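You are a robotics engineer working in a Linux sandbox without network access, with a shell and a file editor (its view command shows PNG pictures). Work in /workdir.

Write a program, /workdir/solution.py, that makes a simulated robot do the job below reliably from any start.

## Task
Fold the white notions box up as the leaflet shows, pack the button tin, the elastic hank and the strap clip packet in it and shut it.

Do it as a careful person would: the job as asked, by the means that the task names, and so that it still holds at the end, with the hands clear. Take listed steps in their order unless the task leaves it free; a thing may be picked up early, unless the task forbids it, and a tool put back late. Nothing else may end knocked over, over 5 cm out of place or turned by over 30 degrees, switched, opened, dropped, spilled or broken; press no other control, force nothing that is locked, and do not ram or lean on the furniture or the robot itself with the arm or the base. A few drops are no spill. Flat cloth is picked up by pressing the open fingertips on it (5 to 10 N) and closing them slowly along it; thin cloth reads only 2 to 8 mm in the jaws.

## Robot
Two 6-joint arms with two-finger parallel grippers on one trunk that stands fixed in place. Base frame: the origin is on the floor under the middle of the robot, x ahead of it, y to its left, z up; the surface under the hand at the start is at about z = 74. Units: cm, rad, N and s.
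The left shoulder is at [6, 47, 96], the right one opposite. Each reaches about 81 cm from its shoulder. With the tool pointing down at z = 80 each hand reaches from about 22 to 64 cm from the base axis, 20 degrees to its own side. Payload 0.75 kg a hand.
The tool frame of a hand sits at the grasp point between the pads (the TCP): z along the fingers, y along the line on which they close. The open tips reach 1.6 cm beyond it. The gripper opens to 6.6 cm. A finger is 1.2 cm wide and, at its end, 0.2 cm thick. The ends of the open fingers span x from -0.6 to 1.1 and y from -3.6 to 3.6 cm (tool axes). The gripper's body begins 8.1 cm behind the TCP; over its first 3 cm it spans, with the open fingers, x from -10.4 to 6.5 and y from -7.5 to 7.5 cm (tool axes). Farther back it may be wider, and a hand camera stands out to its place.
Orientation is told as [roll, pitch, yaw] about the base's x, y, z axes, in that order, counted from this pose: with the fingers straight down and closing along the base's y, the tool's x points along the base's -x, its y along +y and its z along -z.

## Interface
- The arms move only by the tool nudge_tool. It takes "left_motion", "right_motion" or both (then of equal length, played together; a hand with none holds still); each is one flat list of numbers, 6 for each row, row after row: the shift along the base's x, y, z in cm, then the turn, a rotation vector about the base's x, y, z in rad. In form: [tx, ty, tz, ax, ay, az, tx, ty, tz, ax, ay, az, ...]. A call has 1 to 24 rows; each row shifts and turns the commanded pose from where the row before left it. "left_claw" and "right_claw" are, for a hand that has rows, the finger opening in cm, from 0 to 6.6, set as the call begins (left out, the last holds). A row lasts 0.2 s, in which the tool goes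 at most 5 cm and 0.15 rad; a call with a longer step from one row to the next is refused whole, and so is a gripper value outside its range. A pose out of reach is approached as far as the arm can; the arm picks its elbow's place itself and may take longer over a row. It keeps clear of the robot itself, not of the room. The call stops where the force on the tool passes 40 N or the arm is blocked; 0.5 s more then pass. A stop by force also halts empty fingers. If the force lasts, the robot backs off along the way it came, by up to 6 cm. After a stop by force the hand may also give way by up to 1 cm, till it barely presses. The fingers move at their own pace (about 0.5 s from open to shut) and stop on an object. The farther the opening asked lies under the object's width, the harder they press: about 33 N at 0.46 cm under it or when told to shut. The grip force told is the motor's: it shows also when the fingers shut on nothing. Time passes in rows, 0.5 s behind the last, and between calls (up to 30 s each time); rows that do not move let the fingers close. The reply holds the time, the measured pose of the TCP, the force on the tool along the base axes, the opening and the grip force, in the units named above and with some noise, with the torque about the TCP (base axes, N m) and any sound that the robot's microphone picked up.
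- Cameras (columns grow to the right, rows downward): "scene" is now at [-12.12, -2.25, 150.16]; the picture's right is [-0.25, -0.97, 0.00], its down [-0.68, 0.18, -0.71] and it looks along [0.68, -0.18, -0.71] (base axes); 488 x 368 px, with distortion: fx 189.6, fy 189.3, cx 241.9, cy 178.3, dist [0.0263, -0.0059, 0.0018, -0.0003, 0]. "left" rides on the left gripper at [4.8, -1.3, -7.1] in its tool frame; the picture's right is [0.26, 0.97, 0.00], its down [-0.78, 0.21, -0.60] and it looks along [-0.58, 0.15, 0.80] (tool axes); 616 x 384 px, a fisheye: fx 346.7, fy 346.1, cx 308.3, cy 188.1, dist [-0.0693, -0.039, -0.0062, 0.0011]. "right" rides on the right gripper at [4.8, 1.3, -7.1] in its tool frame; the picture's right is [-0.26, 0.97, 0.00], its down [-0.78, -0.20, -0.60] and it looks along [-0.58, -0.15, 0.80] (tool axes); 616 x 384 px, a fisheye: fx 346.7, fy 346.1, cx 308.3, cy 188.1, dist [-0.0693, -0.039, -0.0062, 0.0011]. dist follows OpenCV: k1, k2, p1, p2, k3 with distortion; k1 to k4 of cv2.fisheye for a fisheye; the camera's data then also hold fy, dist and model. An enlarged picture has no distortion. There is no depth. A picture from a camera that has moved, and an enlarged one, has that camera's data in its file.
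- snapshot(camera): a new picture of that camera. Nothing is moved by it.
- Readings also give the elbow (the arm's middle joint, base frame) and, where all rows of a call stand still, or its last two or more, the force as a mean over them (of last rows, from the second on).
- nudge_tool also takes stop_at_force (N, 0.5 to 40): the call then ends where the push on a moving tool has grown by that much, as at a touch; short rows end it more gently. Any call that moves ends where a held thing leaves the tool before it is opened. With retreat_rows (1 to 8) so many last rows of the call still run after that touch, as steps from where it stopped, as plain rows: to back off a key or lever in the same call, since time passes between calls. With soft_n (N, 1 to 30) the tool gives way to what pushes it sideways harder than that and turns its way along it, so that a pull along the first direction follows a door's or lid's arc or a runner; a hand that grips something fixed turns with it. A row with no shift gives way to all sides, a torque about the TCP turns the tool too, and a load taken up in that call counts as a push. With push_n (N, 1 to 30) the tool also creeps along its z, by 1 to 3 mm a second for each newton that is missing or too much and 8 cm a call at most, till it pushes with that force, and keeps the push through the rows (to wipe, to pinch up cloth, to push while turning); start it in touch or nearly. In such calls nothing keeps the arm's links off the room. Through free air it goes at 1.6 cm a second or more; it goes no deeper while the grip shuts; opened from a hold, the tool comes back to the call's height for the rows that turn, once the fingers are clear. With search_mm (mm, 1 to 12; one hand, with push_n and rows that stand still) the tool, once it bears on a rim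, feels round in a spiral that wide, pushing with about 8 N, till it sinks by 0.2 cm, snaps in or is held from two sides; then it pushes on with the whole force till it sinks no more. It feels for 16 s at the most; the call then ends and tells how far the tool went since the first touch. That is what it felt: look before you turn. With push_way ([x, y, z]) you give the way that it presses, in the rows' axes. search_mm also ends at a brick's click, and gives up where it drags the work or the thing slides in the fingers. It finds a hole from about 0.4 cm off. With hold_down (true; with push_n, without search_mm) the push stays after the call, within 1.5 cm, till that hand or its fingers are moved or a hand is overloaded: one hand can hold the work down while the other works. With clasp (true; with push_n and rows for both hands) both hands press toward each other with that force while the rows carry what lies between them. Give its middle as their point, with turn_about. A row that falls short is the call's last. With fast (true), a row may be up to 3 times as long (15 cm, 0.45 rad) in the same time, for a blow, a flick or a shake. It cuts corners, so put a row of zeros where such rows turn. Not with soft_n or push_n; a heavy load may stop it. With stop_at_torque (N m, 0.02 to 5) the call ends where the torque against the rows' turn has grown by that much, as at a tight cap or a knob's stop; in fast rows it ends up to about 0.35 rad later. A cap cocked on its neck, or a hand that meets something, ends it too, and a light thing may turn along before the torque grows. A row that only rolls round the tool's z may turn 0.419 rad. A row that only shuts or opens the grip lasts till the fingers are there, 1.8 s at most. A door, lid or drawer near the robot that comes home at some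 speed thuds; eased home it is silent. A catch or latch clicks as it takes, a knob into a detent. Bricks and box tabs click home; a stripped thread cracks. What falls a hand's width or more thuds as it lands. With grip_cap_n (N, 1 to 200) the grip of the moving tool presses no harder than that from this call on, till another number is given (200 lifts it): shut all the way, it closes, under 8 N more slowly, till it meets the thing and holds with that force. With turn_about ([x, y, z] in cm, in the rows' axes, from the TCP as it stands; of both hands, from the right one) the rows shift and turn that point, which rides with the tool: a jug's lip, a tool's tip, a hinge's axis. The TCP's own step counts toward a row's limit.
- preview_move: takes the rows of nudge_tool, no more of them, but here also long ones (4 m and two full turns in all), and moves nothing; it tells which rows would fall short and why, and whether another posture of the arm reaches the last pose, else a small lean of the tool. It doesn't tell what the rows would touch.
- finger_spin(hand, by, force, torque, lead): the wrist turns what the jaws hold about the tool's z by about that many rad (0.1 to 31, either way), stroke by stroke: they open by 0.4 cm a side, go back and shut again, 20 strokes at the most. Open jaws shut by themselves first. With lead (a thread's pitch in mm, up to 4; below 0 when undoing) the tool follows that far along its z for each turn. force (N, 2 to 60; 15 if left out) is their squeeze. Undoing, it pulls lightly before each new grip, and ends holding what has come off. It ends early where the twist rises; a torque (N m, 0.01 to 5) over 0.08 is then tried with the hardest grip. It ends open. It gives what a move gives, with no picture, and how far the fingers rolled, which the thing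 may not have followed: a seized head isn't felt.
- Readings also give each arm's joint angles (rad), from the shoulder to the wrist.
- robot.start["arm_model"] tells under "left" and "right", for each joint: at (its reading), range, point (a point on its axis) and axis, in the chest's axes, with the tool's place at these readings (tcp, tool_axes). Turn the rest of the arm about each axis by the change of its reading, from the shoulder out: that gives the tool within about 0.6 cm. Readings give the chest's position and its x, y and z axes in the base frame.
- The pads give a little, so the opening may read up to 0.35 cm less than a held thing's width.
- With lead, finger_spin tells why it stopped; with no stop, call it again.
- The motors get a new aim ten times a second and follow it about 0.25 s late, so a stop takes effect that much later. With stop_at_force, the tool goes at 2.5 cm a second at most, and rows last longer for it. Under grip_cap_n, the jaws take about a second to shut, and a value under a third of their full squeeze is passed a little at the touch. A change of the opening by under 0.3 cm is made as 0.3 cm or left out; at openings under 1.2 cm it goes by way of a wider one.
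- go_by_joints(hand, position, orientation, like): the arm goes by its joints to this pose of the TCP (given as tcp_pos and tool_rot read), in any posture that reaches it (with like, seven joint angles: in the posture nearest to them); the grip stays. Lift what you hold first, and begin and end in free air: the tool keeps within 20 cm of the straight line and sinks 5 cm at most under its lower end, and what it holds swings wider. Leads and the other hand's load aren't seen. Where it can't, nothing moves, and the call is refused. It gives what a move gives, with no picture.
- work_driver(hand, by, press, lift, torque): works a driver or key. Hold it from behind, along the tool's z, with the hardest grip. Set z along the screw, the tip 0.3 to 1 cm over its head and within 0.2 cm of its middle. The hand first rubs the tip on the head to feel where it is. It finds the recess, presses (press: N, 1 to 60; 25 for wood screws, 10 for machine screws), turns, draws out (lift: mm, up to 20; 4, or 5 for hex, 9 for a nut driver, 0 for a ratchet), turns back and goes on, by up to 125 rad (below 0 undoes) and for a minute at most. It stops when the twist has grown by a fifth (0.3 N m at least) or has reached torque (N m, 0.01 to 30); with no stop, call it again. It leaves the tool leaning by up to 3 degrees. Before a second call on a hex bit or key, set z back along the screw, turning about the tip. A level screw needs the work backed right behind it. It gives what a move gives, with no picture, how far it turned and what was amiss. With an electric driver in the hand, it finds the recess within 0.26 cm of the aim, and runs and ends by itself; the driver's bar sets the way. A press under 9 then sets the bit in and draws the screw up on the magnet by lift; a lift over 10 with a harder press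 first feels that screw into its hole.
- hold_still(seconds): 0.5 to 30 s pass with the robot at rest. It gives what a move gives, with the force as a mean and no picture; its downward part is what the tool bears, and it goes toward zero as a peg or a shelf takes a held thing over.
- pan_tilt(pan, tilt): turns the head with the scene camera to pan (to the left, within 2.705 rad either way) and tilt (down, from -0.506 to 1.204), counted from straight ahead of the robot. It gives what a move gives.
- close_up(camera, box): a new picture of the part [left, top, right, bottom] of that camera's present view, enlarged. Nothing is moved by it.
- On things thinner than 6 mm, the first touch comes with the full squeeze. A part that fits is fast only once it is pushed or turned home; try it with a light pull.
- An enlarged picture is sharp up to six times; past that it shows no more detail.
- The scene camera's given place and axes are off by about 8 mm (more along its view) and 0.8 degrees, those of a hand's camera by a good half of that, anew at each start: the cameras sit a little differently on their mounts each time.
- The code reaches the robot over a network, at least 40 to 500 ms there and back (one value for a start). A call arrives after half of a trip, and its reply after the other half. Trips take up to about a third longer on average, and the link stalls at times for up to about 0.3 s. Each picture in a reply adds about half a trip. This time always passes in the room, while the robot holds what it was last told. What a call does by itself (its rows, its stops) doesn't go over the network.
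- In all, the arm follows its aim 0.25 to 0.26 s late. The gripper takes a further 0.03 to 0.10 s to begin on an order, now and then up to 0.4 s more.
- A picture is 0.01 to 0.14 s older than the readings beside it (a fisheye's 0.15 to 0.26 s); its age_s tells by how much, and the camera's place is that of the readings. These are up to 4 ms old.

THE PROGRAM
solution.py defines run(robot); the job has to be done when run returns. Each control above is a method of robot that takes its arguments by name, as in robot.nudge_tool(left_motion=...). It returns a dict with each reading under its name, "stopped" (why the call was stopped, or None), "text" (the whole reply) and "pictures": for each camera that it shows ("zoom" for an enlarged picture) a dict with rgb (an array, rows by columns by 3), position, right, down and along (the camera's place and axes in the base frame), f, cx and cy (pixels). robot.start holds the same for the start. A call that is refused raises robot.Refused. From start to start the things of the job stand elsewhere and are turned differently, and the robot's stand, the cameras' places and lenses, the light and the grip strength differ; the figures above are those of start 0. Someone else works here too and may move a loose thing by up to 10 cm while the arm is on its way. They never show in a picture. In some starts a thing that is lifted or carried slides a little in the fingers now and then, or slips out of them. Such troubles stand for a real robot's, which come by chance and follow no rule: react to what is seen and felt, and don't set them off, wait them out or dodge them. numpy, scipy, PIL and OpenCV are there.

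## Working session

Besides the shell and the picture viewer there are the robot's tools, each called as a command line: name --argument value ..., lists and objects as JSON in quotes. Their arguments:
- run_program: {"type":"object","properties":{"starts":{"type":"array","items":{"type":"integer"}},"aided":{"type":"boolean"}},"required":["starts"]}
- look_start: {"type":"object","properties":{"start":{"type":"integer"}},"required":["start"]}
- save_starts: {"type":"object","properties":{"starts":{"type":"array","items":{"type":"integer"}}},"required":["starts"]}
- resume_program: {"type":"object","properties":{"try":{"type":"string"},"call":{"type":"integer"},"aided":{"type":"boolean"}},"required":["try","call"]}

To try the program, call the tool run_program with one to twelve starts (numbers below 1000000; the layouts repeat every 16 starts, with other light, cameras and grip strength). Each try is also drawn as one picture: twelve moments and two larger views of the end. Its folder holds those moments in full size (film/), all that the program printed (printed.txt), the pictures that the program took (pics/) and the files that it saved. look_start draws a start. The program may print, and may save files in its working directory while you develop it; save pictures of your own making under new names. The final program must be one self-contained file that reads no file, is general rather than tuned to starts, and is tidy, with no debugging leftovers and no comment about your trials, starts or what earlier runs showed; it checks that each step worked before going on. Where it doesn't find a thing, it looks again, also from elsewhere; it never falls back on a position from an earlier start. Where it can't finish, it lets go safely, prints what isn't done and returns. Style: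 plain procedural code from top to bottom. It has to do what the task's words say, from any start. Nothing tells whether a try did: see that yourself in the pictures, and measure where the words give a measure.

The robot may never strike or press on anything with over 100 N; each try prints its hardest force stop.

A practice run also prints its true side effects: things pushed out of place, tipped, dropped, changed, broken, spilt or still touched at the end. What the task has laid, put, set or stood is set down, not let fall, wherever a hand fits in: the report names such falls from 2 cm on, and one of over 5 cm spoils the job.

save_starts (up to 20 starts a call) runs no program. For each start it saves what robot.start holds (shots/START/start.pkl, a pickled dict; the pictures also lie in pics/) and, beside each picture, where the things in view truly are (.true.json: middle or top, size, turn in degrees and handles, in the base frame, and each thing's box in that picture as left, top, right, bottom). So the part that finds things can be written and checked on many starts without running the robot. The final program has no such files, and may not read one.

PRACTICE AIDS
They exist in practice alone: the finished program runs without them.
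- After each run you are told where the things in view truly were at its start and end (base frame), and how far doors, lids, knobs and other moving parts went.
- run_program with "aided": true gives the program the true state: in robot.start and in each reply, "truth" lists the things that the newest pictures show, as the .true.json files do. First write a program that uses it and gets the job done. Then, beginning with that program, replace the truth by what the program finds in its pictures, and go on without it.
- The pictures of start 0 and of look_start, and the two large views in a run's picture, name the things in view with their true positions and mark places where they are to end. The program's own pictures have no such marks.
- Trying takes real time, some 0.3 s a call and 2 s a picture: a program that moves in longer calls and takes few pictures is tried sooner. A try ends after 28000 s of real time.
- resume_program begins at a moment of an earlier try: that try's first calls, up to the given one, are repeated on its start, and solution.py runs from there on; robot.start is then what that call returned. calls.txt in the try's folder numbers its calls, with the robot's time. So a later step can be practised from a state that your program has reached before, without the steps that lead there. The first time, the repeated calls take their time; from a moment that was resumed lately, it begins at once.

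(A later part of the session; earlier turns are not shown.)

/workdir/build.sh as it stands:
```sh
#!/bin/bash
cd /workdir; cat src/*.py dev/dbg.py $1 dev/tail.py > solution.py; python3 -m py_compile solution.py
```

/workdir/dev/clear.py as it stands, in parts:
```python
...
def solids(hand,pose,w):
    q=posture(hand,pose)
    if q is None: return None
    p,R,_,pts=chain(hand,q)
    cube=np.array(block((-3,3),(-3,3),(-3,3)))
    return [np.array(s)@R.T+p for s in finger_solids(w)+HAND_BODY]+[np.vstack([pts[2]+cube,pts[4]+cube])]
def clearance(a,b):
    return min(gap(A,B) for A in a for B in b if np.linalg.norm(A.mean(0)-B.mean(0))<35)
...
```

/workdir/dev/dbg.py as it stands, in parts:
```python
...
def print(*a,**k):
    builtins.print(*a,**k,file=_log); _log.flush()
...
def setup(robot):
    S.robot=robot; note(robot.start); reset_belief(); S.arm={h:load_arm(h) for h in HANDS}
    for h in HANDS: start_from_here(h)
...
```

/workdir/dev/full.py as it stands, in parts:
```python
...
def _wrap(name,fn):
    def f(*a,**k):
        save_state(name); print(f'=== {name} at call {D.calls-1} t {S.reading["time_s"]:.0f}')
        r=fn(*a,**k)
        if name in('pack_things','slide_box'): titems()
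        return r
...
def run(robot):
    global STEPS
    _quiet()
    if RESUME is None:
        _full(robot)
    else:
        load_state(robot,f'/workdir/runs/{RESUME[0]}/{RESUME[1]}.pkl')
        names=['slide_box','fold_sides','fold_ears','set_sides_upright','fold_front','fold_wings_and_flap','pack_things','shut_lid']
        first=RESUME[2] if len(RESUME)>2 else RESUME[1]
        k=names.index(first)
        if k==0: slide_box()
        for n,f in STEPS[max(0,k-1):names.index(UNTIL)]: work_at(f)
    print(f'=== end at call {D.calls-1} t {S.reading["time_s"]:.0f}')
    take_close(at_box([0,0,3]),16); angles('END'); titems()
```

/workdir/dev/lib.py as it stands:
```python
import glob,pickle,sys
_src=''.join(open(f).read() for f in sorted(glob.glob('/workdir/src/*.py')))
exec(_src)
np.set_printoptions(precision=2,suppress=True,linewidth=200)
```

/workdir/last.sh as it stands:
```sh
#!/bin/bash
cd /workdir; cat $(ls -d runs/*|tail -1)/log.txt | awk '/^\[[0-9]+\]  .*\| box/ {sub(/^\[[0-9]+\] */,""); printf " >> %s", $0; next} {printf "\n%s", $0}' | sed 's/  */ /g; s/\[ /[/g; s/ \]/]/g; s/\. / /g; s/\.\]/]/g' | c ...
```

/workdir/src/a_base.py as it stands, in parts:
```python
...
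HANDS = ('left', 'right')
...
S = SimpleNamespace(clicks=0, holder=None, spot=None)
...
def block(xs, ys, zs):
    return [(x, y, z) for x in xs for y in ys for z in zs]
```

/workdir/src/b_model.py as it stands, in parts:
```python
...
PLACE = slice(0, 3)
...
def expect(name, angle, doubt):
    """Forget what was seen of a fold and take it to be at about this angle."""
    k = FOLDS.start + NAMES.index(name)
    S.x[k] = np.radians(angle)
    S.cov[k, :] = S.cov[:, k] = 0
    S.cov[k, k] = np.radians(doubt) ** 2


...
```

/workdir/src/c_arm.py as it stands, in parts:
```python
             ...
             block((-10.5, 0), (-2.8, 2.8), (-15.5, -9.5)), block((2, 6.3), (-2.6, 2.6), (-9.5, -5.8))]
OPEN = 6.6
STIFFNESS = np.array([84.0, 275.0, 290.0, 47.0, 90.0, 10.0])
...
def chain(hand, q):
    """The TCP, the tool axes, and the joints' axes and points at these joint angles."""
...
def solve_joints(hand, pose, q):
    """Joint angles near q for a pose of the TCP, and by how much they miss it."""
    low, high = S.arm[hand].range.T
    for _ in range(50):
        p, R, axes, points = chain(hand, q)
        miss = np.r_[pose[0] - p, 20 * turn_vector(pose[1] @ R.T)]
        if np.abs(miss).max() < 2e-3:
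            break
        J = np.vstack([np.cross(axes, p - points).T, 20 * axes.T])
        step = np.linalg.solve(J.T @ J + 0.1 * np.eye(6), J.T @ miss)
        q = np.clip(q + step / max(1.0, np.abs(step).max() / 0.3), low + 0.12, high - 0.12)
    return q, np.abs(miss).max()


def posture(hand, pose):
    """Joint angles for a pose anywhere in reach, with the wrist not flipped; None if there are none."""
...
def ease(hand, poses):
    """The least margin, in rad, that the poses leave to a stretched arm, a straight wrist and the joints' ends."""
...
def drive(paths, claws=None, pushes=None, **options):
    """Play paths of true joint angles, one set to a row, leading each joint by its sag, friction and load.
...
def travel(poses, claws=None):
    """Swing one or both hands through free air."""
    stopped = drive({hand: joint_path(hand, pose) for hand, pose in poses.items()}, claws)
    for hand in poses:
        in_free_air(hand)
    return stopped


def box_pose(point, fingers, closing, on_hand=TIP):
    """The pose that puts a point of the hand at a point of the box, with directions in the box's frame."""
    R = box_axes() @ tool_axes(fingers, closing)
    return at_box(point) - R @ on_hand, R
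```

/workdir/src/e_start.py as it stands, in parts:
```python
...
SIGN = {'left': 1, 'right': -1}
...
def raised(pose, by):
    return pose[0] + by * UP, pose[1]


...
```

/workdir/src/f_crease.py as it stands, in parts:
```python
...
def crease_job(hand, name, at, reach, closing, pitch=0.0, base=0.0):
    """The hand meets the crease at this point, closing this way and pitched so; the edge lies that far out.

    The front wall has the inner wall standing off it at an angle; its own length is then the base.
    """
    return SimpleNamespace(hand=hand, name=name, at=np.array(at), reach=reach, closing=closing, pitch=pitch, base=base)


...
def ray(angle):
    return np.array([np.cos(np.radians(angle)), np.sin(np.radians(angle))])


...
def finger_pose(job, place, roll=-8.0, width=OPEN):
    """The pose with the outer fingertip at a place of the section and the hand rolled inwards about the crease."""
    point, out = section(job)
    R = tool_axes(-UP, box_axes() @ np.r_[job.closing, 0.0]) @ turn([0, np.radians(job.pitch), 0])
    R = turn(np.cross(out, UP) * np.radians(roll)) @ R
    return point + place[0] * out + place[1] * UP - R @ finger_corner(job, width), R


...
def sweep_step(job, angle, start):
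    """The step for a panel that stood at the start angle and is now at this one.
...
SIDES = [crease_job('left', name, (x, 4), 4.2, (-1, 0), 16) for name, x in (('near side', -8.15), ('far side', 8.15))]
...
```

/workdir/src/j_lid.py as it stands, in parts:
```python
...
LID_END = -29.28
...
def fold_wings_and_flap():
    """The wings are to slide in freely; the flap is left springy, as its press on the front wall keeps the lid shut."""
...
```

```bash
cd /workdir; cat > tmp/reach.py <<'EOF'
exec(open('/workdir/dev/lib.py').read())
S.x,S.cov,S.arm,rest,_,_=pickle.load(open('/workdir/runs/071_start0/fold_wings_and_flap.pkl','rb'))
print(S.arm['right'].range.T)
def job_poses(job,goal):
    expect(job.name,12,1)
    span=6.1; inner=np.array([job.reach-span,.3])
    P=[finger_pose(job,[.5,6.5])]+[finger_pose(job,inner+6*ray(r),r,6) for r in (-2.6,27)]+[raised(finger_pose(job,inner+6.6*ray(-8),-8),6.5)]
    P+=[finger_pose(job,*sweep_step(job,a,12)[::2]) for a in (12,50,90,goal)]
    P+=[finger_pose(job,p,r) for p,r in (([3,10],8),([0,14],-12))]
    return P
def margins(hand,P):
    low,high=S.arm[hand].range.T; out=[]
    q=posture(hand,P[0])
    if q is None: return 'first unreachable'
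    for p in P:
        q,m=solve_joints(hand,p,q); v=np.r_[q[2]-.25,abs(q[4])-.1,np.minimum(q-low,high-q),.5-10*m]; k=v.argmin(); out.append(f"{v[k]:.2f}{['e','w',*'012345','M'][k]}")
    return ' '.join(out)
if __name__=='__main__':
  for place in ((38,3.5,0),(40,5.5,.1),(40,5.5,-.1),(36,1.5,.1),(36,1.5,-.1)):
    S.x[PLACE]=place; print(place)
    for job,goal in ((SIDES[0],146),(SIDES[1],157),(crease_job('right', 'near wing', (-7.7, -23), 3.45, (1, 0)),155),(crease_job('right', 'far wing', (7.7, -23), 3.45, (1, 0)),150),(crease_job('right', 'flap', (0, LID_END), 3.32, (0, 1)),112)):
        print('  ',job.name,margins(job.hand,job_poses(job,goal)))
    print('   holds',[margins(h,[raised(box_pose([*s,z],[0,-l*SIGN[h],-1],[0,1,0]),k) for k in (0,9)]) for h,s,z,l in (('right',(0,-4),.45,.7),('left',(0,4),.45,.7),('left',(0,-14),.45,.7),('left',(0,-14),.45,1.),('left',(-2,-14),.45,1.2))])
EOF
python3 tmp/reach.py; sed -n '/fold_wings_and_flap at call 341/,/Again/p' runs/071_start0/log.txt | cut -c1-170 | tail -5; for h in left right; do python3 - <<EOF
import pickle,numpy as np
x=pickle.load(open('/workdir/runs/071_start0/fold_wings_and_flap.pkl','rb'))[0]; print(np.degrees(x[18:24] if '$h'=='left' else x[24:30]).round(1))
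EOF
done
```

```text
[[-3.05 -1.82  0.03 -3.05 -1.83 -3.05]
 [ 3.05  1.22  3.11  3.05  2.2   3.05]]
(38, 3.5, 0)
   near side 0.47w 0.34w 0.491 0.41w 0.26w 0.34w 0.39w 0.40w 0.50M 0.50M
   far side 0.461 0.291 0.22w 0.321 0.241 0.331 0.411 0.451 0.50M 0.50M
   near wing 0.50M 0.48w 0.50M 0.435 0.385 0.445 0.50M 0.50M 0.50M 0.50M
   far wing 0.50M 0.461 -6.71M 0.50M 0.421 0.481 0.50M 0.50M 0.50M 0.50M
   flap 0.50M 0.50M 0.50M 0.49M 0.48M 0.50M 0.50M 0.50M 0.50M 0.50M
   holds ['0.42w 0.50M', '0.42w 0.50M', '0.181 0.341', '0.211 0.391', '0.241 0.43w']
(40, 5.5, 0.1)
   near side 0.46w 0.33w 0.50M 0.405 0.26w 0.33w 0.38w 0.39w 0.50M 0.445
   far side 0.491 0.331 0.225 0.371 0.281 0.361 0.441 0.471 0.50M 0.50M
   near wing 0.50M 0.50M 0.461 0.50M 0.46w 0.50M 0.50M 0.50M 0.50M 0.50M
   far wing 0.431 0.291 0.38w 0.301 0.231 0.301 0.381 0.421 0.50M 0.481
   flap 0.50M 0.50M 0.441 0.50M 0.48M 0.50M 0.50M 0.50M 0.50M 0.50M
   holds ['0.331 0.50M', '0.37w 0.49w', '0.191 0.351', '0.221 0.401', '0.251 0.39w']
(40, 5.5, -0.1)
   near side 0.49w 0.37w 0.461 0.41w 0.26w 0.34w 0.41w 0.43w 0.50M 0.50M
   far side 0.401 0.221 0.20w 0.231 0.161 0.251 0.361 0.411 0.50M 0.451
   near wing 0.375 0.415 0.50M 0.275 0.235 0.285 0.355 0.395 0.50M 0.345
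   far wing 0.50M 0.451 -24.08M 0.49M 0.411 0.471 0.50M 0.50M 0.50M 0.50M
   flap 0.48M 0.50M 0.50M 0.49M 0.46w 0.50M 0.50M 0.50M 0.50M 0.50M
   holds ['0.38w 0.50M', '0.49M 0.50M', '0.201 0.361', '0.221 0.401', '0.251 0.451']
(36, 1.5, 0.1)
   near side 0.345 0.34w 0.49M 0.205 0.195 0.255 0.345 0.40w 0.50M 0.275
   far side 0.50M 0.351 -17.95M 0.401 0.311 0.381 0.461 0.481 0.50M 0.50M
   near wing 0.49M 0.43w 0.50M 0.49M 0.35w 0.42w 0.46w 0.46w 0.49M 0.50M
   far wing 0.49M 0.461 0.205 0.50M 0.421 0.491 0.50M 0.50M 0.50M 0.49M
   flap 0.50M 0.50M 0.50M 0.49M 0.48M 0.50M 0.50M 0.50M 0.50M 0.50M
   holds ['0.46w 0.50M', '0.29w 0.41w', '0.161 0.311', '0.201 0.381', '0.231 0.32w']
(36, 1.5, -0.1)
   near side 0.49w 0.36w 0.461 0.42w 0.27w 0.35w 0.41w 0.42w 0.50M 0.50M
   far side 0.421 0.251 0.22w 0.261 0.191 0.281 0.381 0.421 0.50M 0.471
   near wing 0.325 0.365 0.49M 0.215 0.145 0.215 0.295 0.345 0.49M 0.305
   far wing 0.50M 0.50M -60.04M 0.50M 0.50M 0.50M 0.50M 0.50M 0.50M 0.50M
   flap 0.50M 0.42w 0.50M 0.49M 0.36w 0.42w 0.46w 0.46w 0.50M 0.50M
   holds ['0.29w 0.42w', '0.46w 0.50M', '0.161 0.321', '0.191 0.371', '0.231 0.421']
[389] fit  right share 0.89 n 87 sur 0.5 place [38.48  3.58] -0.4 FS=88 NS=90 FFE=92 NFE=86 FBE=90 NBE=84 FW=94 WT=83 IW=98 nwing=97
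[389]  true FS=89 NS=89 FFE=90? NFE=90? FBE=90 NBE=83 FW=89? WT=80 IW=99 nwing=97 | box [38.5, 3.1] -1 
[393] fit  right share 0.96 n 97 sur 0.3 place [38.52  3.59] -0.3 FS=88 NS=90 FFE=92 NFE=86 FBE=90 NBE=84 FW=94 WT=83 IW=98 fwing=2 nwing=96
[393]  true FS=89 NS=89 FFE=90? NFE=90? FBE=90 NBE=83 FW=89? WT=80 IW=99 nwing=97 | box [38.5, 3.1] -1 
Again: the right hand does not reach [ 45.2 -19.7  77. ]
[-0.   0.   0.2 -1.   0.7 -2.6]
[-0.1 -0.3  0.6  3.  -2.4 -1.3]
```

```bash
cd /workdir; sed -n '/fold_wings_and_flap at call 312/,/Again/p' runs/071_start0/log.txt | cut -c1-170; grep -E "^ *31[0-9]\b" runs/071_start0/calls.txt | cut -c1-200; cat > tmp/r2.py <<'EOF'
exec(open('/workdir/tmp/reach.py').read().split("if __name__")[0])
print(S.arm['left'].aim, S.arm['right'].aim)
for k in (9,1.5,0):
    print(posture('left',raised(box_pose([0,-14,.45],[0,-.7,-1],[0,1,0]),k)))
places=((38,3.5,0),(40,5.5,.1),(40,5.5,-.1),(36,1.5,.1),(36,1.5,-.1),(40,1.5,0),(36,5.5,0))
for hand,name,at,reach,goal,cl in (('left','near side',(-8.15,4),4.2,146,(1,0)),('left','far side',(8.15,4),4.2,157,(1,0)),('right','near wing',(-7.7,-23),3.45,155,(1,0)),('right','far wing',(7.7,-23),3.45,150,(1,0))):
  for sg in (1,-1):
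    row=[]
    for pitch in (-24,-16,-8,0,8,16,24):
        m=[]
        for place in places:
            S.x[PLACE]=place
            m.append(ease(hand,job_poses(crease_job(hand,name,at,reach,(sg*cl[0],0),pitch),goal)[:8]))
        row.append(f'{pitch}:{max(-1,min(m)):.2f}/{max(-1,m[0]):.2f}')
    print(name,sg,' '.join(row))
EOF
python3 tmp/r2.py
```

```text
=== fold_wings_and_flap at call 312 t 587
Again: the left hand does not reach [ 39.9 -10.1  75.8]
310 582.2 s nudge_tool
311 583.5 s nudge_tool
312 586.6 s nudge_tool
313 588.7 s nudge_tool
314 590.3 s nudge_tool
315 591.5 s nudge_tool
316 592.8 s nudge_tool
317 594.1 s nudge_tool
318 595.3 s nudge_tool
319 596.8 s nudge_tool
[[-3.05 -1.82  0.03 -3.05 -1.83 -3.05]
 [ 3.05  1.22  3.11  3.05  2.2   3.05]]
[ 0.47 -0.35  2.13  0.02  1.35  0.5 ] [ 0.46 -0.35  2.13 -0.05  1.4   0.48]
[0.94 0.89 0.99 0.5  0.82 0.66]
[0.94 1.02 1.01 0.57 0.69 0.55]
[0.94 1.05 1.   0.59 0.68 0.53]
near side 1 -24:0.06/0.11 -16:0.21/0.28 -8:0.34/0.42 0:0.27/0.37 8:0.20/0.30 16:-1.00/0.21 24:-1.00/-1.00
near side -1 -24:-1.00/0.12 -16:-1.00/0.18 -8:-1.00/0.21 0:-1.00/0.25 8:-0.44/0.34 16:0.19/0.26 24:0.05/0.10
far side 1 -24:-0.02/0.05 -16:-1.00/0.23 -8:-1.00/0.15 0:-1.00/-1.00 8:-1.00/-1.00 16:-1.00/-1.00 24:-1.00/-1.00
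far side -1 -24:-1.00/-1.00 -16:-1.00/-1.00 -8:-1.00/-1.00 0:-1.00/-1.00 8:-1.00/0.17 16:-1.00/0.22 24:-1.00/0.04
near wing 1 -24:-1.00/0.18 -16:-1.00/0.21 -8:-1.00/0.28 0:0.14/0.38 8:0.19/0.24 16:-0.00/0.11 24:0.04/0.12
near wing -1 -24:0.04/0.12 -16:0.01/0.12 -8:0.20/0.26 0:0.36/0.42 8:0.41/0.48 16:0.36/0.47 24:0.29/0.41
far wing 1 -24:-1.00/-1.00 -16:-1.00/-1.00 -8:-1.00/-1.00 0:-1.00/-1.00 8:-1.00/0.13 16:-1.00/-0.03 24:-0.03/0.04
far wing -1 -24:-1.00/-1.00 -16:-0.03/-0.02 -8:0.10/0.18 0:0.22/0.36 8:0.16/0.36 16:-1.00/0.29 24:-1.00/0.21
```

```bash
cd /workdir; cat > solution.py <<'EOF'
def run(robot):
    print(robot.start['text'][:900])
EOF
sed -i 's/save_state(name); print/save_state(name+"_%d"%(D.calls-1)); print/' dev/full.py; sed -i "s/first=RESUME\[2\] if len(RESUME)>2 else RESUME\[1\]/first=RESUME[2] if len(RESUME)>2 else RESUME[1].rsplit('_',1)[0]/" dev/full.py
```

```text
(no output)
```

resume_program --try "071_start0" --call 318 --aided true

```text
start 0: the program ran to its end; ended at 595 s after 0 calls; force stops 1, the hardest at 46 N; side effects: none; picture: runs/074_start0/film.png
truly, at the start (base frame, cm): white notions box middle [39.9, 5.2, 74.1], turned 168.0 degrees; button tin middle [29.4, 29.3, 75.0], turned -63.0 degrees; white notions box inside top [39.8, 5.0, 74.3], turned 168.0 degrees; elastic hank middle [39.1, 30.6, 74.9], turned -125.0 degrees; strap clip packet middle [38.7, -38.6, 75.0], turned -89.0 degrees; white notions box inner wall middle [43.2, 20.6, 74.1], turned to 0.0 degrees (shut 90.0, open 0.0); white notions box right back ear middle [27.5, -3.1, 74.1], turned to 0.0 degrees (shut 90.0, open 0.0); white notions box wall top middle [42.7, 18.2, 74.1], turned to -0.0 degrees (shut 90.0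, open 0.0); white notions box right lid wing middle [26.2, -13.7, 74.1], turned to 0.0 degrees (shut 90.0, open 0.0); white notions box back wall middle [37.5, -5.4, 74.1], turned to -0.0 degrees (shut 90.0, open 0.0); white notions box front wall middle [42.2, 15.8, 74.1], turned to -0.0 degrees (shut 90.0, open 0.0); white notions box right side middle [29.8, 7.4, 74.1], turned to 0.0 degrees (shut 90.0, open 0.0); white notions box lid middle [35.4, -15.4, 74.1], turned to 0.0 degrees (shut 90.0, open 0.0); white notions box right front ear middle [32.1, 18.2, 74.1], turned to -0.0 degrees (shut 90.0, open 0.0); blue sample shorts middle [60.0, 49.3, 77.1], its own corners (two of the hem, then the upper outer ends) [[55.8, 45.3, 74.1], [68.5, 48.1, 74.2], [65.0, 53.0, 74.1], [51.4, 54.0, 74.1]], the middle of its top edge [60.3, 60.1, 74.4], 23% lying open; white notions box left front ear middle [52.3, 13.8, 74.1], turned to -0.0 degrees (shut 90.0, open 0.0)
truly, at the end (base frame, cm): white notions box middle [40.2, 2.4, 74.1], turned 177.0 degrees; button tin middle [29.4, 29.3, 75.0], turned -63.0 degrees; white notions box inside top [40.2, 2.2, 74.3], turned 177.0 degrees; elastic hank middle [39.1, 30.6, 74.9], turned -125.0 degrees; strap clip packet middle [38.7, -38.6, 75.0], turned -89.0 degrees; white notions box back wall middle [39.6, -8.4, 74.1], turned to -0.0 degrees (shut 90.0, open 0.0); white notions box left back ear middle [45.5, -6.2, 76.3], turned to 90.3 degrees (shut 90.0, open 0.0); white notions box right back ear middle [33.9, -5.9, 76.3], turned to 83.4 degrees (shut 90.0, open 0.0); white notions box lid middle [39.0, -18.7, 74.1], turned to 0.0 degrees (shut 90.0, open 0.0); white notions box left lid wing middle [48.3, -19.5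, 74.2], turned to 0.1 degrees (shut 90.0, open 0.0); white notions box right lid wing middle [29.6, -18.4, 74.2], turned to 0.1 degrees (shut 90.0, open 0.0); white notions box left side middle [48.4, 1.9, 76.3], turned to 88.6 degrees (shut 90.0, open 0.0); white notions box right side middle [32.0, 2.9, 76.3], turned to 88.6 degrees (shut 90.0, open 0.0); white notions box lid flap middle [38.4, -28.5, 74.2], turned to 0.0 degrees (shut 90.0, open 0.0); white notions box inner wall middle [40.7, 10.4, 76.4], turned to 98.6 degrees (shut 90.0, open 0.0); white notions box wall top middle [40.7, 10.7, 78.5], turned to 80.3 degrees (shut 90.0, open 0.0)
truly, parts that move: white notions box inner wall turns from 90 (shut) to 0 (open) degrees: 0 at the start, 0 to 110.7 on the way, 98.6 at the end; white notions box right back ear turns from 90 (shut) to 0 (open) degrees: 0 at the start, -26.5 to 140.9 on the way, 83.4 at the end; white notions box wall top turns from 90 (shut) to 0 (open) degrees: -0 at the start, -0 to 97.4 on the way, 80.3 at the end; white notions box right lid wing turns from 90 (shut) to 0 (open) degrees: 0 at the start, 0 to 0.2 on the way, 0.1 at the end; white notions box back wall turns from 90 (shut) to 0 (open) degrees: -0 at the start, -0.2 to 0.4 on the way, -0 at the end; white notions box front wall turns from 90 (shut) to 0 (open) degrees: -0 at the start, -0.1 to 90.7 on the way, 89.4 at the end; white notions box right side turns from 90 (shut) to 0 (open) degrees: 0 at the start, 0 to 145.5 on the way, 88.6 at the end; white notions box lid turns from 90 (shut) to 0 (open) degrees: 0 at the start, -0.4 to 0 on the way, 0 at the end
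time_s: 595.3
left_tcp_pos: [40.04, -10.59, 77.93]
left_tool_rot: [-0.639, 0.026, 0.003]
left_force: [-7.6, 11.2, 3.2]
left_mean force: [-8.57, 11.2, 3.75]
left_moment: [0.13, 0.19, -0.08]
left_grip_width: 0.99
left_grasp_force: 0.0
left_joint angles: [0.925, 1.08, 0.0, 0.864, 0.576, 0.759, 0.6]
left_elbow: [23.6, 23.59, 104.9]
right_tcp_pos: [27.54, -37.38, 99.74]
right_tool_rot: [-0.073, 0.016, 0.003]
right_force: [4.1, 0.9, 0.8]
right_mean force: [3.68, 2.12, 0.49]
right_moment: [0.16, -0.19, 0.0]
right_grip_width: 0.99
right_grasp_force: 0.1
right_joint angles: [0.469, -0.353, 0.0, 2.143, -0.059, 1.398, 0.475]
right_elbow: [1.72, -49.19, 126.19]
right joints allow a turn about the tool's z of: [2.443, -3.491]
chest position: [0.0, 0.01, 96.01]
chest axes: [[1.0, 0.0, 0.0], [0.0, 1.0, 0.0], [0.0, 0.0, 1.0]]
head pan, tilt: [0.002, 0.901]
stops so far: 1, the hardest at 46 N
```

```bash
cd /workdir; cat $(ls -d runs/*|tail -1)/printed.txt
```

```text
time_s: 595.3
left_tcp_pos: [40.04, -10.59, 77.93]
left_tool_rot: [-0.639, 0.026, 0.003]
left_force: [-7.6, 11.2, 3.2]
left_mean force: [-8.57, 11.2, 3.75]
left_moment: [0.13, 0.19, -0.08]
left_grip_width: 0.99
left_grasp_force: 0.0
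left_joint angles: [0.925, 1.08, 0.0, 0.864, 0.576, 0.759, 0.6]
left_elbow: [23.6, 23.59, 104.9]
right_tcp_pos: [27.54, -37.38, 99.74]
right_tool_rot: [-0.073, 0.016, 0.003]
right_force: [4.1, 0.9, 0.8]
right_mean force: [3.68, 2.12, 0.49]
right_moment: [0.16, -0.19, 0.0]
right_grip_width: 0.99
right_grasp_force: 0.1
right_joint angles: [0.469, -0.353, 0.0, 2.143, -0.059, 1.398, 0.475]
right_elbow: [1.72, -49.19, 126.19]
right joints allow a turn about the tool's z of: [2.443, -3.491]
chest position: [0.0, 0.01, 96.01]
chest axes: [[1.0, 0.0, 0.0], [0.0, 1.0, 0.0], [0.0, 0.0, 1.0]]
head pan, tilt: [0.002, 0.901]
stops so far: 1, the hardest at 46 N
```

```bash
cd /workdir; cat dev/clear.py
```

```text
exec(open('/workdir/dev/lib.py').read())
from scipy.optimize import nnls
import pickle, itertools
np.set_printoptions(precision=2,suppress=True,linewidth=200)
st=pickle.load(open('/workdir/shots/10/start.pkl','rb'))
S.robot=SimpleNamespace(start=st); S.reading=st; reset_belief(); S.arm={h:load_arm(h) for h in HANDS}
S.x[PLACE]=38,3.5,0
def gap(A,B):
    c=A.mean(0); A=A-c; B=B-c
    M=np.vstack([np.hstack([A.T,-B.T]),np.r_[np.full(len(A),300.),np.zeros(len(B))],np.r_[np.zeros(len(A)),np.full(len(B),300.)]])
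    return nnls(M,np.array([0,0,0,300.,300.]),maxiter=500)[1]
def solids(hand,pose,w):
    q=posture(hand,pose)
    if q is None: return None
    p,R,_,pts=chain(hand,q)
    cube=np.array(block((-3,3),(-3,3),(-3,3)))
    return [np.array(s)@R.T+p for s in finger_solids(w)+HAND_BODY]+[np.vstack([pts[2]+cube,pts[4]+cube])]
def clearance(a,b):
    return min(gap(A,B) for A in a for B in b if np.linalg.norm(A.mean(0)-B.mean(0))<35)
def pinch_pose(job,inward,height,roll,width):
    r=np.radians(roll)
    return finger_pose(job,[-inward+width*np.cos(r),height+width*np.sin(r)],roll,width)
def job_poses(job):
    a=OPEN-job.reach-.5
    return [(pinch_pose(job,a,.3,r,w),w) for r,w in ((-3,6.6),(22,5.5))]+[(finger_pose(job,p),6.6) for p in ([job.reach+1,6],[job.reach+1,0],[1,3],[-3,1.5],[0,6])]
def holder_pose(hand,spot,az,lean,roll):
    point=at_box([*spot,.3])
    away=turn(UP*np.radians(az))@unit((point-SHOULDER[hand])*[1,1,0])
    R=tool_axes(away*np.sin(np.radians(lean))-UP*np.cos(np.radians(lean)),np.cross(UP,away))@turn([0,0,np.radians(roll)])
    return tip_pose(point,R)
def search(jobs,hand,spots,azs=(0,),leans=(25,35),rolls=(0,90,-90,150,-150),top=8):
    W=[[solids(j.hand,p,w) for p,w in job_poses(j)] for j in jobs]
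    for j in jobs: print(j.name,'ease',ease(j.hand,[p for p,w in job_poses(j)]))
    res=[]
    for spot,az,lean,roll in itertools.product(spots,azs,leans,rolls):
        pose=holder_pose(hand,spot,az,lean,roll); e=ease(hand,[pose])
        if e<.12: continue
        H=solids(hand,pose,0); low=min(s[:,2].min() for s in H[2:])-TABLE; xmin=min(s[:,0].min() for s in H[:6])
        c=[min(clearance(H,w) for w in Wj) for Wj in W]
        res.append((min(c),c,spot,az,lean,roll,e,low,xmin))
    res.sort(key=lambda r:-r[0])
    for r in res[:top]: print(np.array(r[1]),r[2:6],'ease %.2f low %.1f xmin %.1f'%r[6:])
    return res
```

```bash
cd /workdir; cat > tmp/r3.py <<'EOF'
exec(open('/workdir/dev/clear.py').read())
def jp(job,goal):
    expect(job.name,12,1)
    inner=np.array([job.reach-6.1,.3])
    P=[finger_pose(job,[.5,6.5])]+[finger_pose(job,inner+6*ray(r),r,6) for r in (-2.6,14,27)]+[raised(finger_pose(job,inner+6.6*ray(-8),-8),6.5)]
    return P+[finger_pose(job,*sweep_step(job,a,12)[::2]) for a in (12,50,90,120,goal)]
places=((38,3.5,0),(39.5,5,.07),(39.5,5,-.07),(36.5,2,.07),(36.5,2,-.07),(39.5,2,0),(36.5,5,0))
def worst(hand,f):
    m=[]
    for place in places:
        S.x[PLACE]=place; m.append(ease(hand,f()))
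    S.x[PLACE]=places[0]
    return max(-1,min(m))
hp=lambda s,l,sx=0:box_pose([*s,.45],[sx,-l,-1],[0,1,0])
H={}
for s,l,sx in (((0,-14),.7,0),((0,-14),.9,0),((-3,-14),.8,0),((-4,-14),.8,.3),((0,-14),.8,.4),((-2,-13.8),.8,.5)):
    H[s,l,sx]=solids('left',hp(s,l,sx),0); 
    walls=[np.array(block((sg*8,sg*8.3),(-8.3,8.3),(0,4.4)))+[38,3.5,74] for sg in(1,-1)]+[np.array(block((-8,8),(-8.5,-8.2),(0,4.4)))*[1,1,1]+[38,3.5,74]]
    print(s,l,sx,'ease %.2f'%worst('left',lambda:[hp(s,l,sx)]),'low %.1f'%(min(a[:,2].min() for a in H[s,l,sx][2:])-74),'walls',[round(clearance(H[s,l,sx],[w]),1) for w in walls[:2]])
for name,at,cl,pitch,goal in (('near wing',(-7.7,-23),(1,0),0,155),('near wing',(-7.7,-24),(-1,0),8,155),('far wing',(7.7,-24),(-1,0),0,150),('far wing',(7.7,-25.5),(-1,0),0,150),('far wing',(7.7,-25.5),(-1,0),8,150),('far wing',(7.7,-25.5),(-1,0),-8,150),('far wing',(7.7,-23),(1,.3),0,150),('far wing',(7.7,-23),(1,.45),0,150),('far wing',(7.7,-23),(1,.3),8,150),('far wing',(7.7,-23),(1,.3),-8,150),('flap',(0,LID_END),(0,1),0,112)):
    job=crease_job('right',name,at,3.45,cl,pitch)
    e=worst('right',lambda:jp(job,goal)); W=[solids('right',p,6.6) for p in jp(job,goal)]
    print(name,at,cl,pitch,'ease %.2f'%e,[round(min(clearance(h,w) for w in W if w),1) for h in H.values()])
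print('far side')
for at,cl,pitch in itertools.product(((8.15,4),),((-1,0),(-1,.3),(-1,-.3)),(0,8,16)):
    job=crease_job('left','far side',at,4.2,cl,pitch); print(at,cl,pitch,'%.2f'%worst('left',lambda:jp(job,157)))
EOF
python3 tmp/r3.py
```

```text
(0, -14) 0.7 0 ease -1.00 low 3.9 walls [3.5, 2.1]
(0, -14) 0.9 0 ease 0.13 low 2.4 walls [2.4, 2.0]
(-3, -14) 0.8 0 ease 0.18 low 3.1 walls [3.0, 0.2]
(-4, -14) 0.8 0.3 ease 0.03 low 2.5 walls [7.0, 0.0]
(0, -14) 0.8 0.4 ease 0.03 low 2.3 walls [6.5, 0.0]
(-2, -13.8) 0.8 0.5 ease -0.03 low 1.8 walls [8.3, 0.0]
near wing (-7.7, -23) (1, 0) 0 ease 0.21 [2.2, 3.7, 3.0, 2.7, 2.5, 2.5]
near wing (-7.7, -24) (-1, 0) 8 ease 0.46 [0.0, 0.0, 0.0, 0.0, 0.0, 0.0]
far wing (7.7, -24) (-1, 0) 0 ease 0.28 [0.0, 0.0, 0.0, 3.2, 0.8, 3.5]
far wing (7.7, -25.5) (-1, 0) 0 ease 0.26 [0.0, 1.4, 0.7, 3.4, 1.0, 3.7]
far wing (7.7, -25.5) (-1, 0) 8 ease 0.27 [0.0, 0.0, 0.0, 3.4, 0.8, 3.4]
far wing (7.7, -25.5) (-1, 0) -8 ease 0.08 [1.1, 2.6, 2.0, 4.0, 1.9, 4.1]
far wing (7.7, -23) (1, 0.3) 0 ease 0.15 [2.8, 4.2, 4.8, 6.8, 4.9, 6.7]
far wing (7.7, -23) (1, 0.45) 0 ease 0.27 [3.1, 4.5, 5.0, 7.2, 5.6, 7.1]
far wing (7.7, -23) (1, 0.3) 8 ease 0.14 [3.7, 5.2, 5.5, 7.3, 5.7, 7.1]
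far wing (7.7, -23) (1, 0.3) -8 ease -1.00 [2.3, 3.7, 3.8, 5.9, 3.9, 5.9]
flap (0, -29.28) (0, 1) 0 ease 0.39 [3.8, 4.8, 4.3, 4.9, 3.8, 4.7]
far side
(8.15, 4) (-1, 0) 0 -1.00
(8.15, 4) (-1, 0) 8 -1.00
(8.15, 4) (-1, 0) 16 -1.00
(8.15, 4) (-1, 0.3) 0 -1.00
(8.15, 4) (-1, 0.3) 8 -1.00
(8.15, 4) (-1, 0.3) 16 -1.00
(8.15, 4) (-1, -0.3) 0 -1.00
(8.15, 4) (-1, -0.3) 8 -1.00
(8.15, 4) (-1, -0.3) 16 -1.00
```

```bash
cd /workdir; sed -i 's/low + 0.12, high - 0.12/low + EDGE, high - EDGE/; s/^OPEN = 6.6/OPEN = 6.6\nEDGE = 0.12/' src/c_arm.py; cat > dev/e43.py <<'EOF'
def run(robot):
    global EDGE
    setup(robot); EDGE=0.0
    for h in HANDS: print(h,S.arm[h].range.T)
    q=np.array([0.9,0.5,1.2,0.,1.2,-2.0]); travel({'left':chain('left',q)[:2]})
    for q5 in (-2.8,-2.9,-2.95,-3.0,-3.04):
        q[5]=q5; a=S.arm['left'].aim.copy(); drive({'left':list(np.linspace(a,q,10))}); print(q5,np.array(S.reading['left_joint angles']))
    q=np.array([0.9,.9,.6,0.,.9,0]); a=S.arm['left'].aim.copy(); drive({'left':list(np.linspace(a,q,40))})
    for q1 in (1.05,1.1,1.15,1.18,1.21):
        q[1]=q1; q[2]=.5; q[4]=.3; a=S.arm['left'].aim.copy(); 
        if chain('left',q)[0][2]<79: print('low',chain('left',q)[0]); continue
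        drive({'left':list(np.linspace(a,q,10))}); print(q1,np.array(S.reading['left_joint angles']),S.reading['left_tcp_pos'])
EOF
./build.sh dev/e43.py; python3 - <<'EOF'
exec(open('/workdir/dev/clear.py').read())
for q in ([0.9,0.5,1.2,0.,1.2,-2.0],[0.9,.9,.6,0.,.9,0],[.9,1.05,.5,0,.3,0],[.9,1.21,.5,0,.3,0]): print(chain('left',np.array(q))[0])
EOF
```

```text
[39.64  4.58 96.21]
[49.9  -8.33 97.37]
[ 54.6  -14.25 100.88]
[ 54.46 -14.07  88.36]
```

run_program --starts '[10]' --aided true

```text
start 10: the program ran to its end; ended at 36 s after 14 calls; force stops 0; side effects: none; picture: runs/075_start10/film.png
truly, at the start (base frame, cm): white notions box middle [40.4, 8.5, 74.1], turned 180.0 degrees; button tin middle [33.7, 36.0, 75.0], turned -88.0 degrees; white notions box inside top [40.4, 8.3, 74.3], turned 180.0 degrees; elastic hank middle [44.0, 38.2, 74.9], turned -96.0 degrees; strap clip packet middle [42.7, -33.1, 75.0], turned -77.0 degrees; white notions box inner wall middle [40.4, 24.2, 74.1], turned to 0.0 degrees (shut 90.0, open 0.0); white notions box wall top middle [40.4, 21.8, 74.1], turned to -0.0 degrees (shut 90.0, open 0.0); white notions box front wall middle [40.4, 19.3, 74.1], turned to -0.0 degrees (shut 90.0, open 0.0); white notions box right front ear middle [30.1, 19.5, 74.1], turned to -0.0 degrees (shut 90.0, open 0.0); white notions box left front ear middle [50.7, 19.5, 74.1], turned to -0.0 degrees (shut 90.0, open 0.0); white notions box right back ear middle [30.1, -2.3, 74.1], turned to 0.0 degrees (shut 90.0, open 0.0); white notions box right side middle [30.1, 8.5, 74.1], turned to 0.0 degrees (shut 90.0, open 0.0); white notions box right lid wing middle [31.0, -12.9, 74.1], turned to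 0.0 degrees (shut 90.0, open 0.0); white notions box back wall middle [40.4, -2.4, 74.1], turned to -0.0 degrees (shut 90.0, open 0.0); white notions box lid middle [40.4, -12.7, 74.1], turned to 0.0 degrees (shut 90.0, open 0.0); white notions box left side middle [50.7, 8.4, 74.1], turned to 0.0 degrees (shut 90.0, open 0.0)
truly, at the end (base frame, cm): white notions box middle [40.4, 8.5, 74.1], turned 180.0 degrees; button tin middle [33.7, 36.0, 75.0], turned -88.0 degrees; white notions box inside top [40.4, 8.3, 74.3], turned 180.0 degrees; elastic hank middle [44.0, 38.2, 74.9], turned -96.0 degrees; strap clip packet middle [42.7, -33.1, 75.0], turned -77.0 degrees; white notions box left lid wing middle [49.7, -13.0, 74.1], turned to 0.0 degrees (shut 90.0, open 0.0); white notions box lid middle [40.4, -12.7, 74.1], turned to 0.0 degrees (shut 90.0, open 0.0); white notions box lid flap middle [40.4, -22.5, 74.1], turned to 0.0 degrees (shut 90.0, open 0.0); white notions box left back ear middle [50.7, -2.3, 74.1], turned to 0.0 degrees (shut 90.0, open 0.0); white notions box back wall middle [40.4, -2.4, 74.1], turned to -0.0 degrees (shut 90.0, open 0.0); white notions box right lid wing middle [31.0, -12.9, 74.1], turned to 0.0 degrees (shut 90.0, open 0.0); white notions box left side middle [50.7, 8.4, 74.1], turned to 0.0 degrees (shut 90.0, open 0.0); white notions box right back ear middle [30.1, -2.3, 74.1], turned to 0.0 degrees (shut 90.0, open 0.0); white notions box right side middle [30.1, 8.5, 74.1], turned to 0.0 degrees (shut 90.0, open 0.0); box leaflet middle [74.6, 13.9, 87.3], turned -98.0 degrees; white notions box left front ear middle [50.7, 19.5, 74.1], turned to -0.0 degrees (shut 90.0, open 0.0)
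truly, parts that move: white notions box inner wall turns from 90 (shut) to 0 (open) degrees: 0 at the start, 0 to 0 on the way, 0 at the end; white notions box wall top turns from 90 (shut) to 0 (open) degrees: -0 at the start, -0 to -0 on the way, -0 at the end; white notions box front wall turns from 90 (shut) to 0 (open) degrees: -0 at the start, -0 to -0 on the way, -0 at the end; white notions box right front ear turns from 90 (shut) to 0 (open) degrees: -0 at the start, -0 to -0 on the way, -0 at the end; white notions box left front ear turns from 90 (shut) to 0 (open) degrees: -0 at the start, -0 to -0 on the way, -0 at the end; white notions box right back ear turns from 90 (shut) to 0 (open) degrees: 0 at the start, 0 to 0 on the way, 0 at the end; white notions box right side turns from 90 (shut) to 0 (open) degrees: 0 at the start, 0 to 0 on the way, 0 at the end; white notions box right lid wing turns from 90 (shut) to 0 (open) degrees: 0 at the start, 0 to 0 on the way, 0 at the end
```

```bash
cd /workdir; ./last.sh
```

```text
left [[-3.05 -1.82 0.03 -3.05 -1.83 -3.05]
 [3.05 1.22 3.11 3.05 2.2 3.05]]
right [[-3.05 -1.82 0.03 -3.05 -1.83 -3.05]
 [3.05 1.22 3.11 3.05 2.2 3.05]]
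-2.8 [0.92 0.52 0 1.18 0 1.23 -2.81]
-2.9 [0.92 0.52 0 1.17 -0 1.23 -2.91]
-2.95 [0.92 0.52 0 1.17 0 1.23 -2.96]
-3.0 [0.92 0.52 0 1.17 -0 1.23 -3.01]
-3.04 [0.93 0.52 0 1.17 -0 1.22 -3.05]
 TEXT left hand out of reach, approached as far as the arm can: row 15 (row 15: the arm would meet the other arm; short by 0.4 cm and 0.07 rad)
 TEXT the left forearm leant on something, up to 6 N
 STOP stopped in row 3 (left hand): the arm was blocked (hand on the other arm); the commanded pose is now the measured one
 STOP stopped in row 7 (left hand): the arm was blocked (hand on the other arm); the commanded pose is now the measured one
1.05 [0.81 0.76 0 0.89 0.02 0.92 -1.92] [51.03, -0.98, 94.6]
 STOP stopped in row 8 (left hand): the arm was blocked (hand on the other arm); the commanded pose is now the measured one
1.1 [0.8 0.89 0 0.79 0.01 0.71 -1.48] [54.9, -3.77, 92.57]
1.15 [0.89 1.1 0 0.56 0.03 0.34 -0.18] [54.82, -13.2, 93.47]
1.18 [0.9 1.16 0 0.52 0 0.29 -0.01] [54.62, -14.14, 91.7]
1.21 [0.9 1.19 0 0.51 -0.02 0.29 0.01] [54.61, -13.99, 89.2]
```

```bash
cd /workdir; sed -i 's/low + EDGE, high - EDGE/low + 0.02, high - 0.02/; /^EDGE = 0.12/d' src/c_arm.py
cat > tmp/r4.py <<'EOF'
exec(open('/workdir/dev/clear.py').read())
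def jp(job):
    inner=np.array([job.reach-6.1,.3])
    return [finger_pose(job,inner+6*ray(r),r,6) for r in (-8,0,8,14,20,24,27)]
places=[(38+dx,3.5+dy,dz) for dx in (-1.5,0,1.5) for dy in (-1.5,0,1.5) for dz in (-.08,0,.08)]
def stats(hand,jobs):
    M=[]
    for place in places:
        S.x[PLACE]=place; M.append([max(-1,ease(hand,jp(j))) for j in jobs])
    return np.array(M)
for hand,name,at,reach,sg in (('left','far side',(8.15,4),4.2,-1),('left','near side',(-8.15,4),4.2,-1),('right','far wing',(7.7,-23),3.45,1),('right','near wing',(-7.7,-23),3.45,1)):
    print(name)
    for pitch in (0,8,16,22):
        M=stats(hand,[crease_job(hand,name,at,reach,(sg,k),pitch) for k in (-.35,-.2,0,.2,.35)])
        print('  ',pitch,'min',M.min(0),'median',np.median(M,0))
EOF
python3 tmp/r4.py
```

```text
far side
   0 min [-1. -1. -1. -1. -1.] median [-1.   -1.    0.05  0.07  0.08]
   8 min [-1. -1. -1. -1. -1.] median [-1.   -1.    0.11  0.14  0.13]
   16 min [-1.   -1.    0.05 -1.   -1.  ] median [-1.   -1.    0.17  0.19  0.17]
   22 min [-1.   -1.    0.02  0.05 -1.  ] median [-1.   -1.    0.08  0.15  0.17]
near side
   0 min [-1.   -1.    0.11  0.29  0.28] median [-1.    0.05  0.24  0.35  0.36]
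   8 min [-1.   -1.    0.15  0.33  0.31] median [-1.    0.08  0.33  0.41  0.39]
   16 min [-1.   -1.    0.2   0.26  0.31] median [-1.    0.13  0.24  0.32  0.37]
   22 min [-1.   -1.    0.06  0.15  0.23] median [-1.    0.03  0.12  0.22  0.3 ]
far wing
   0 min [-1.   -1.   -1.    0.04  0.18] median [-1.   -1.    0.08  0.27  0.31]
   8 min [-1.   -1.   -1.    0.08  0.15] median [-1.   -1.    0.12  0.17  0.19]
   16 min [-1.   -1.   -1.   -0.03  0.01] median [-1.   -1.   -0.03  0.05  0.1 ]
   22 min [-1.   -1.   -1.   -0.05  0.02] median [-0.05 -0.03 -0.    0.06  0.13]
near wing
   0 min [-1.   -1.    0.15  0.35  0.36] median [0.03 0.17 0.35 0.4  0.41]
   8 min [-1.   -1.    0.18  0.21  0.24] median [0.08 0.18 0.23 0.26 0.29]
   16 min [-1.   -1.   -0.    0.08  0.14] median [-0.04  0.02  0.09  0.17  0.23]
   22 min [-1.   -1.    0.    0.08  0.15] median [-1.    0.01  0.09  0.18  0.24]
```

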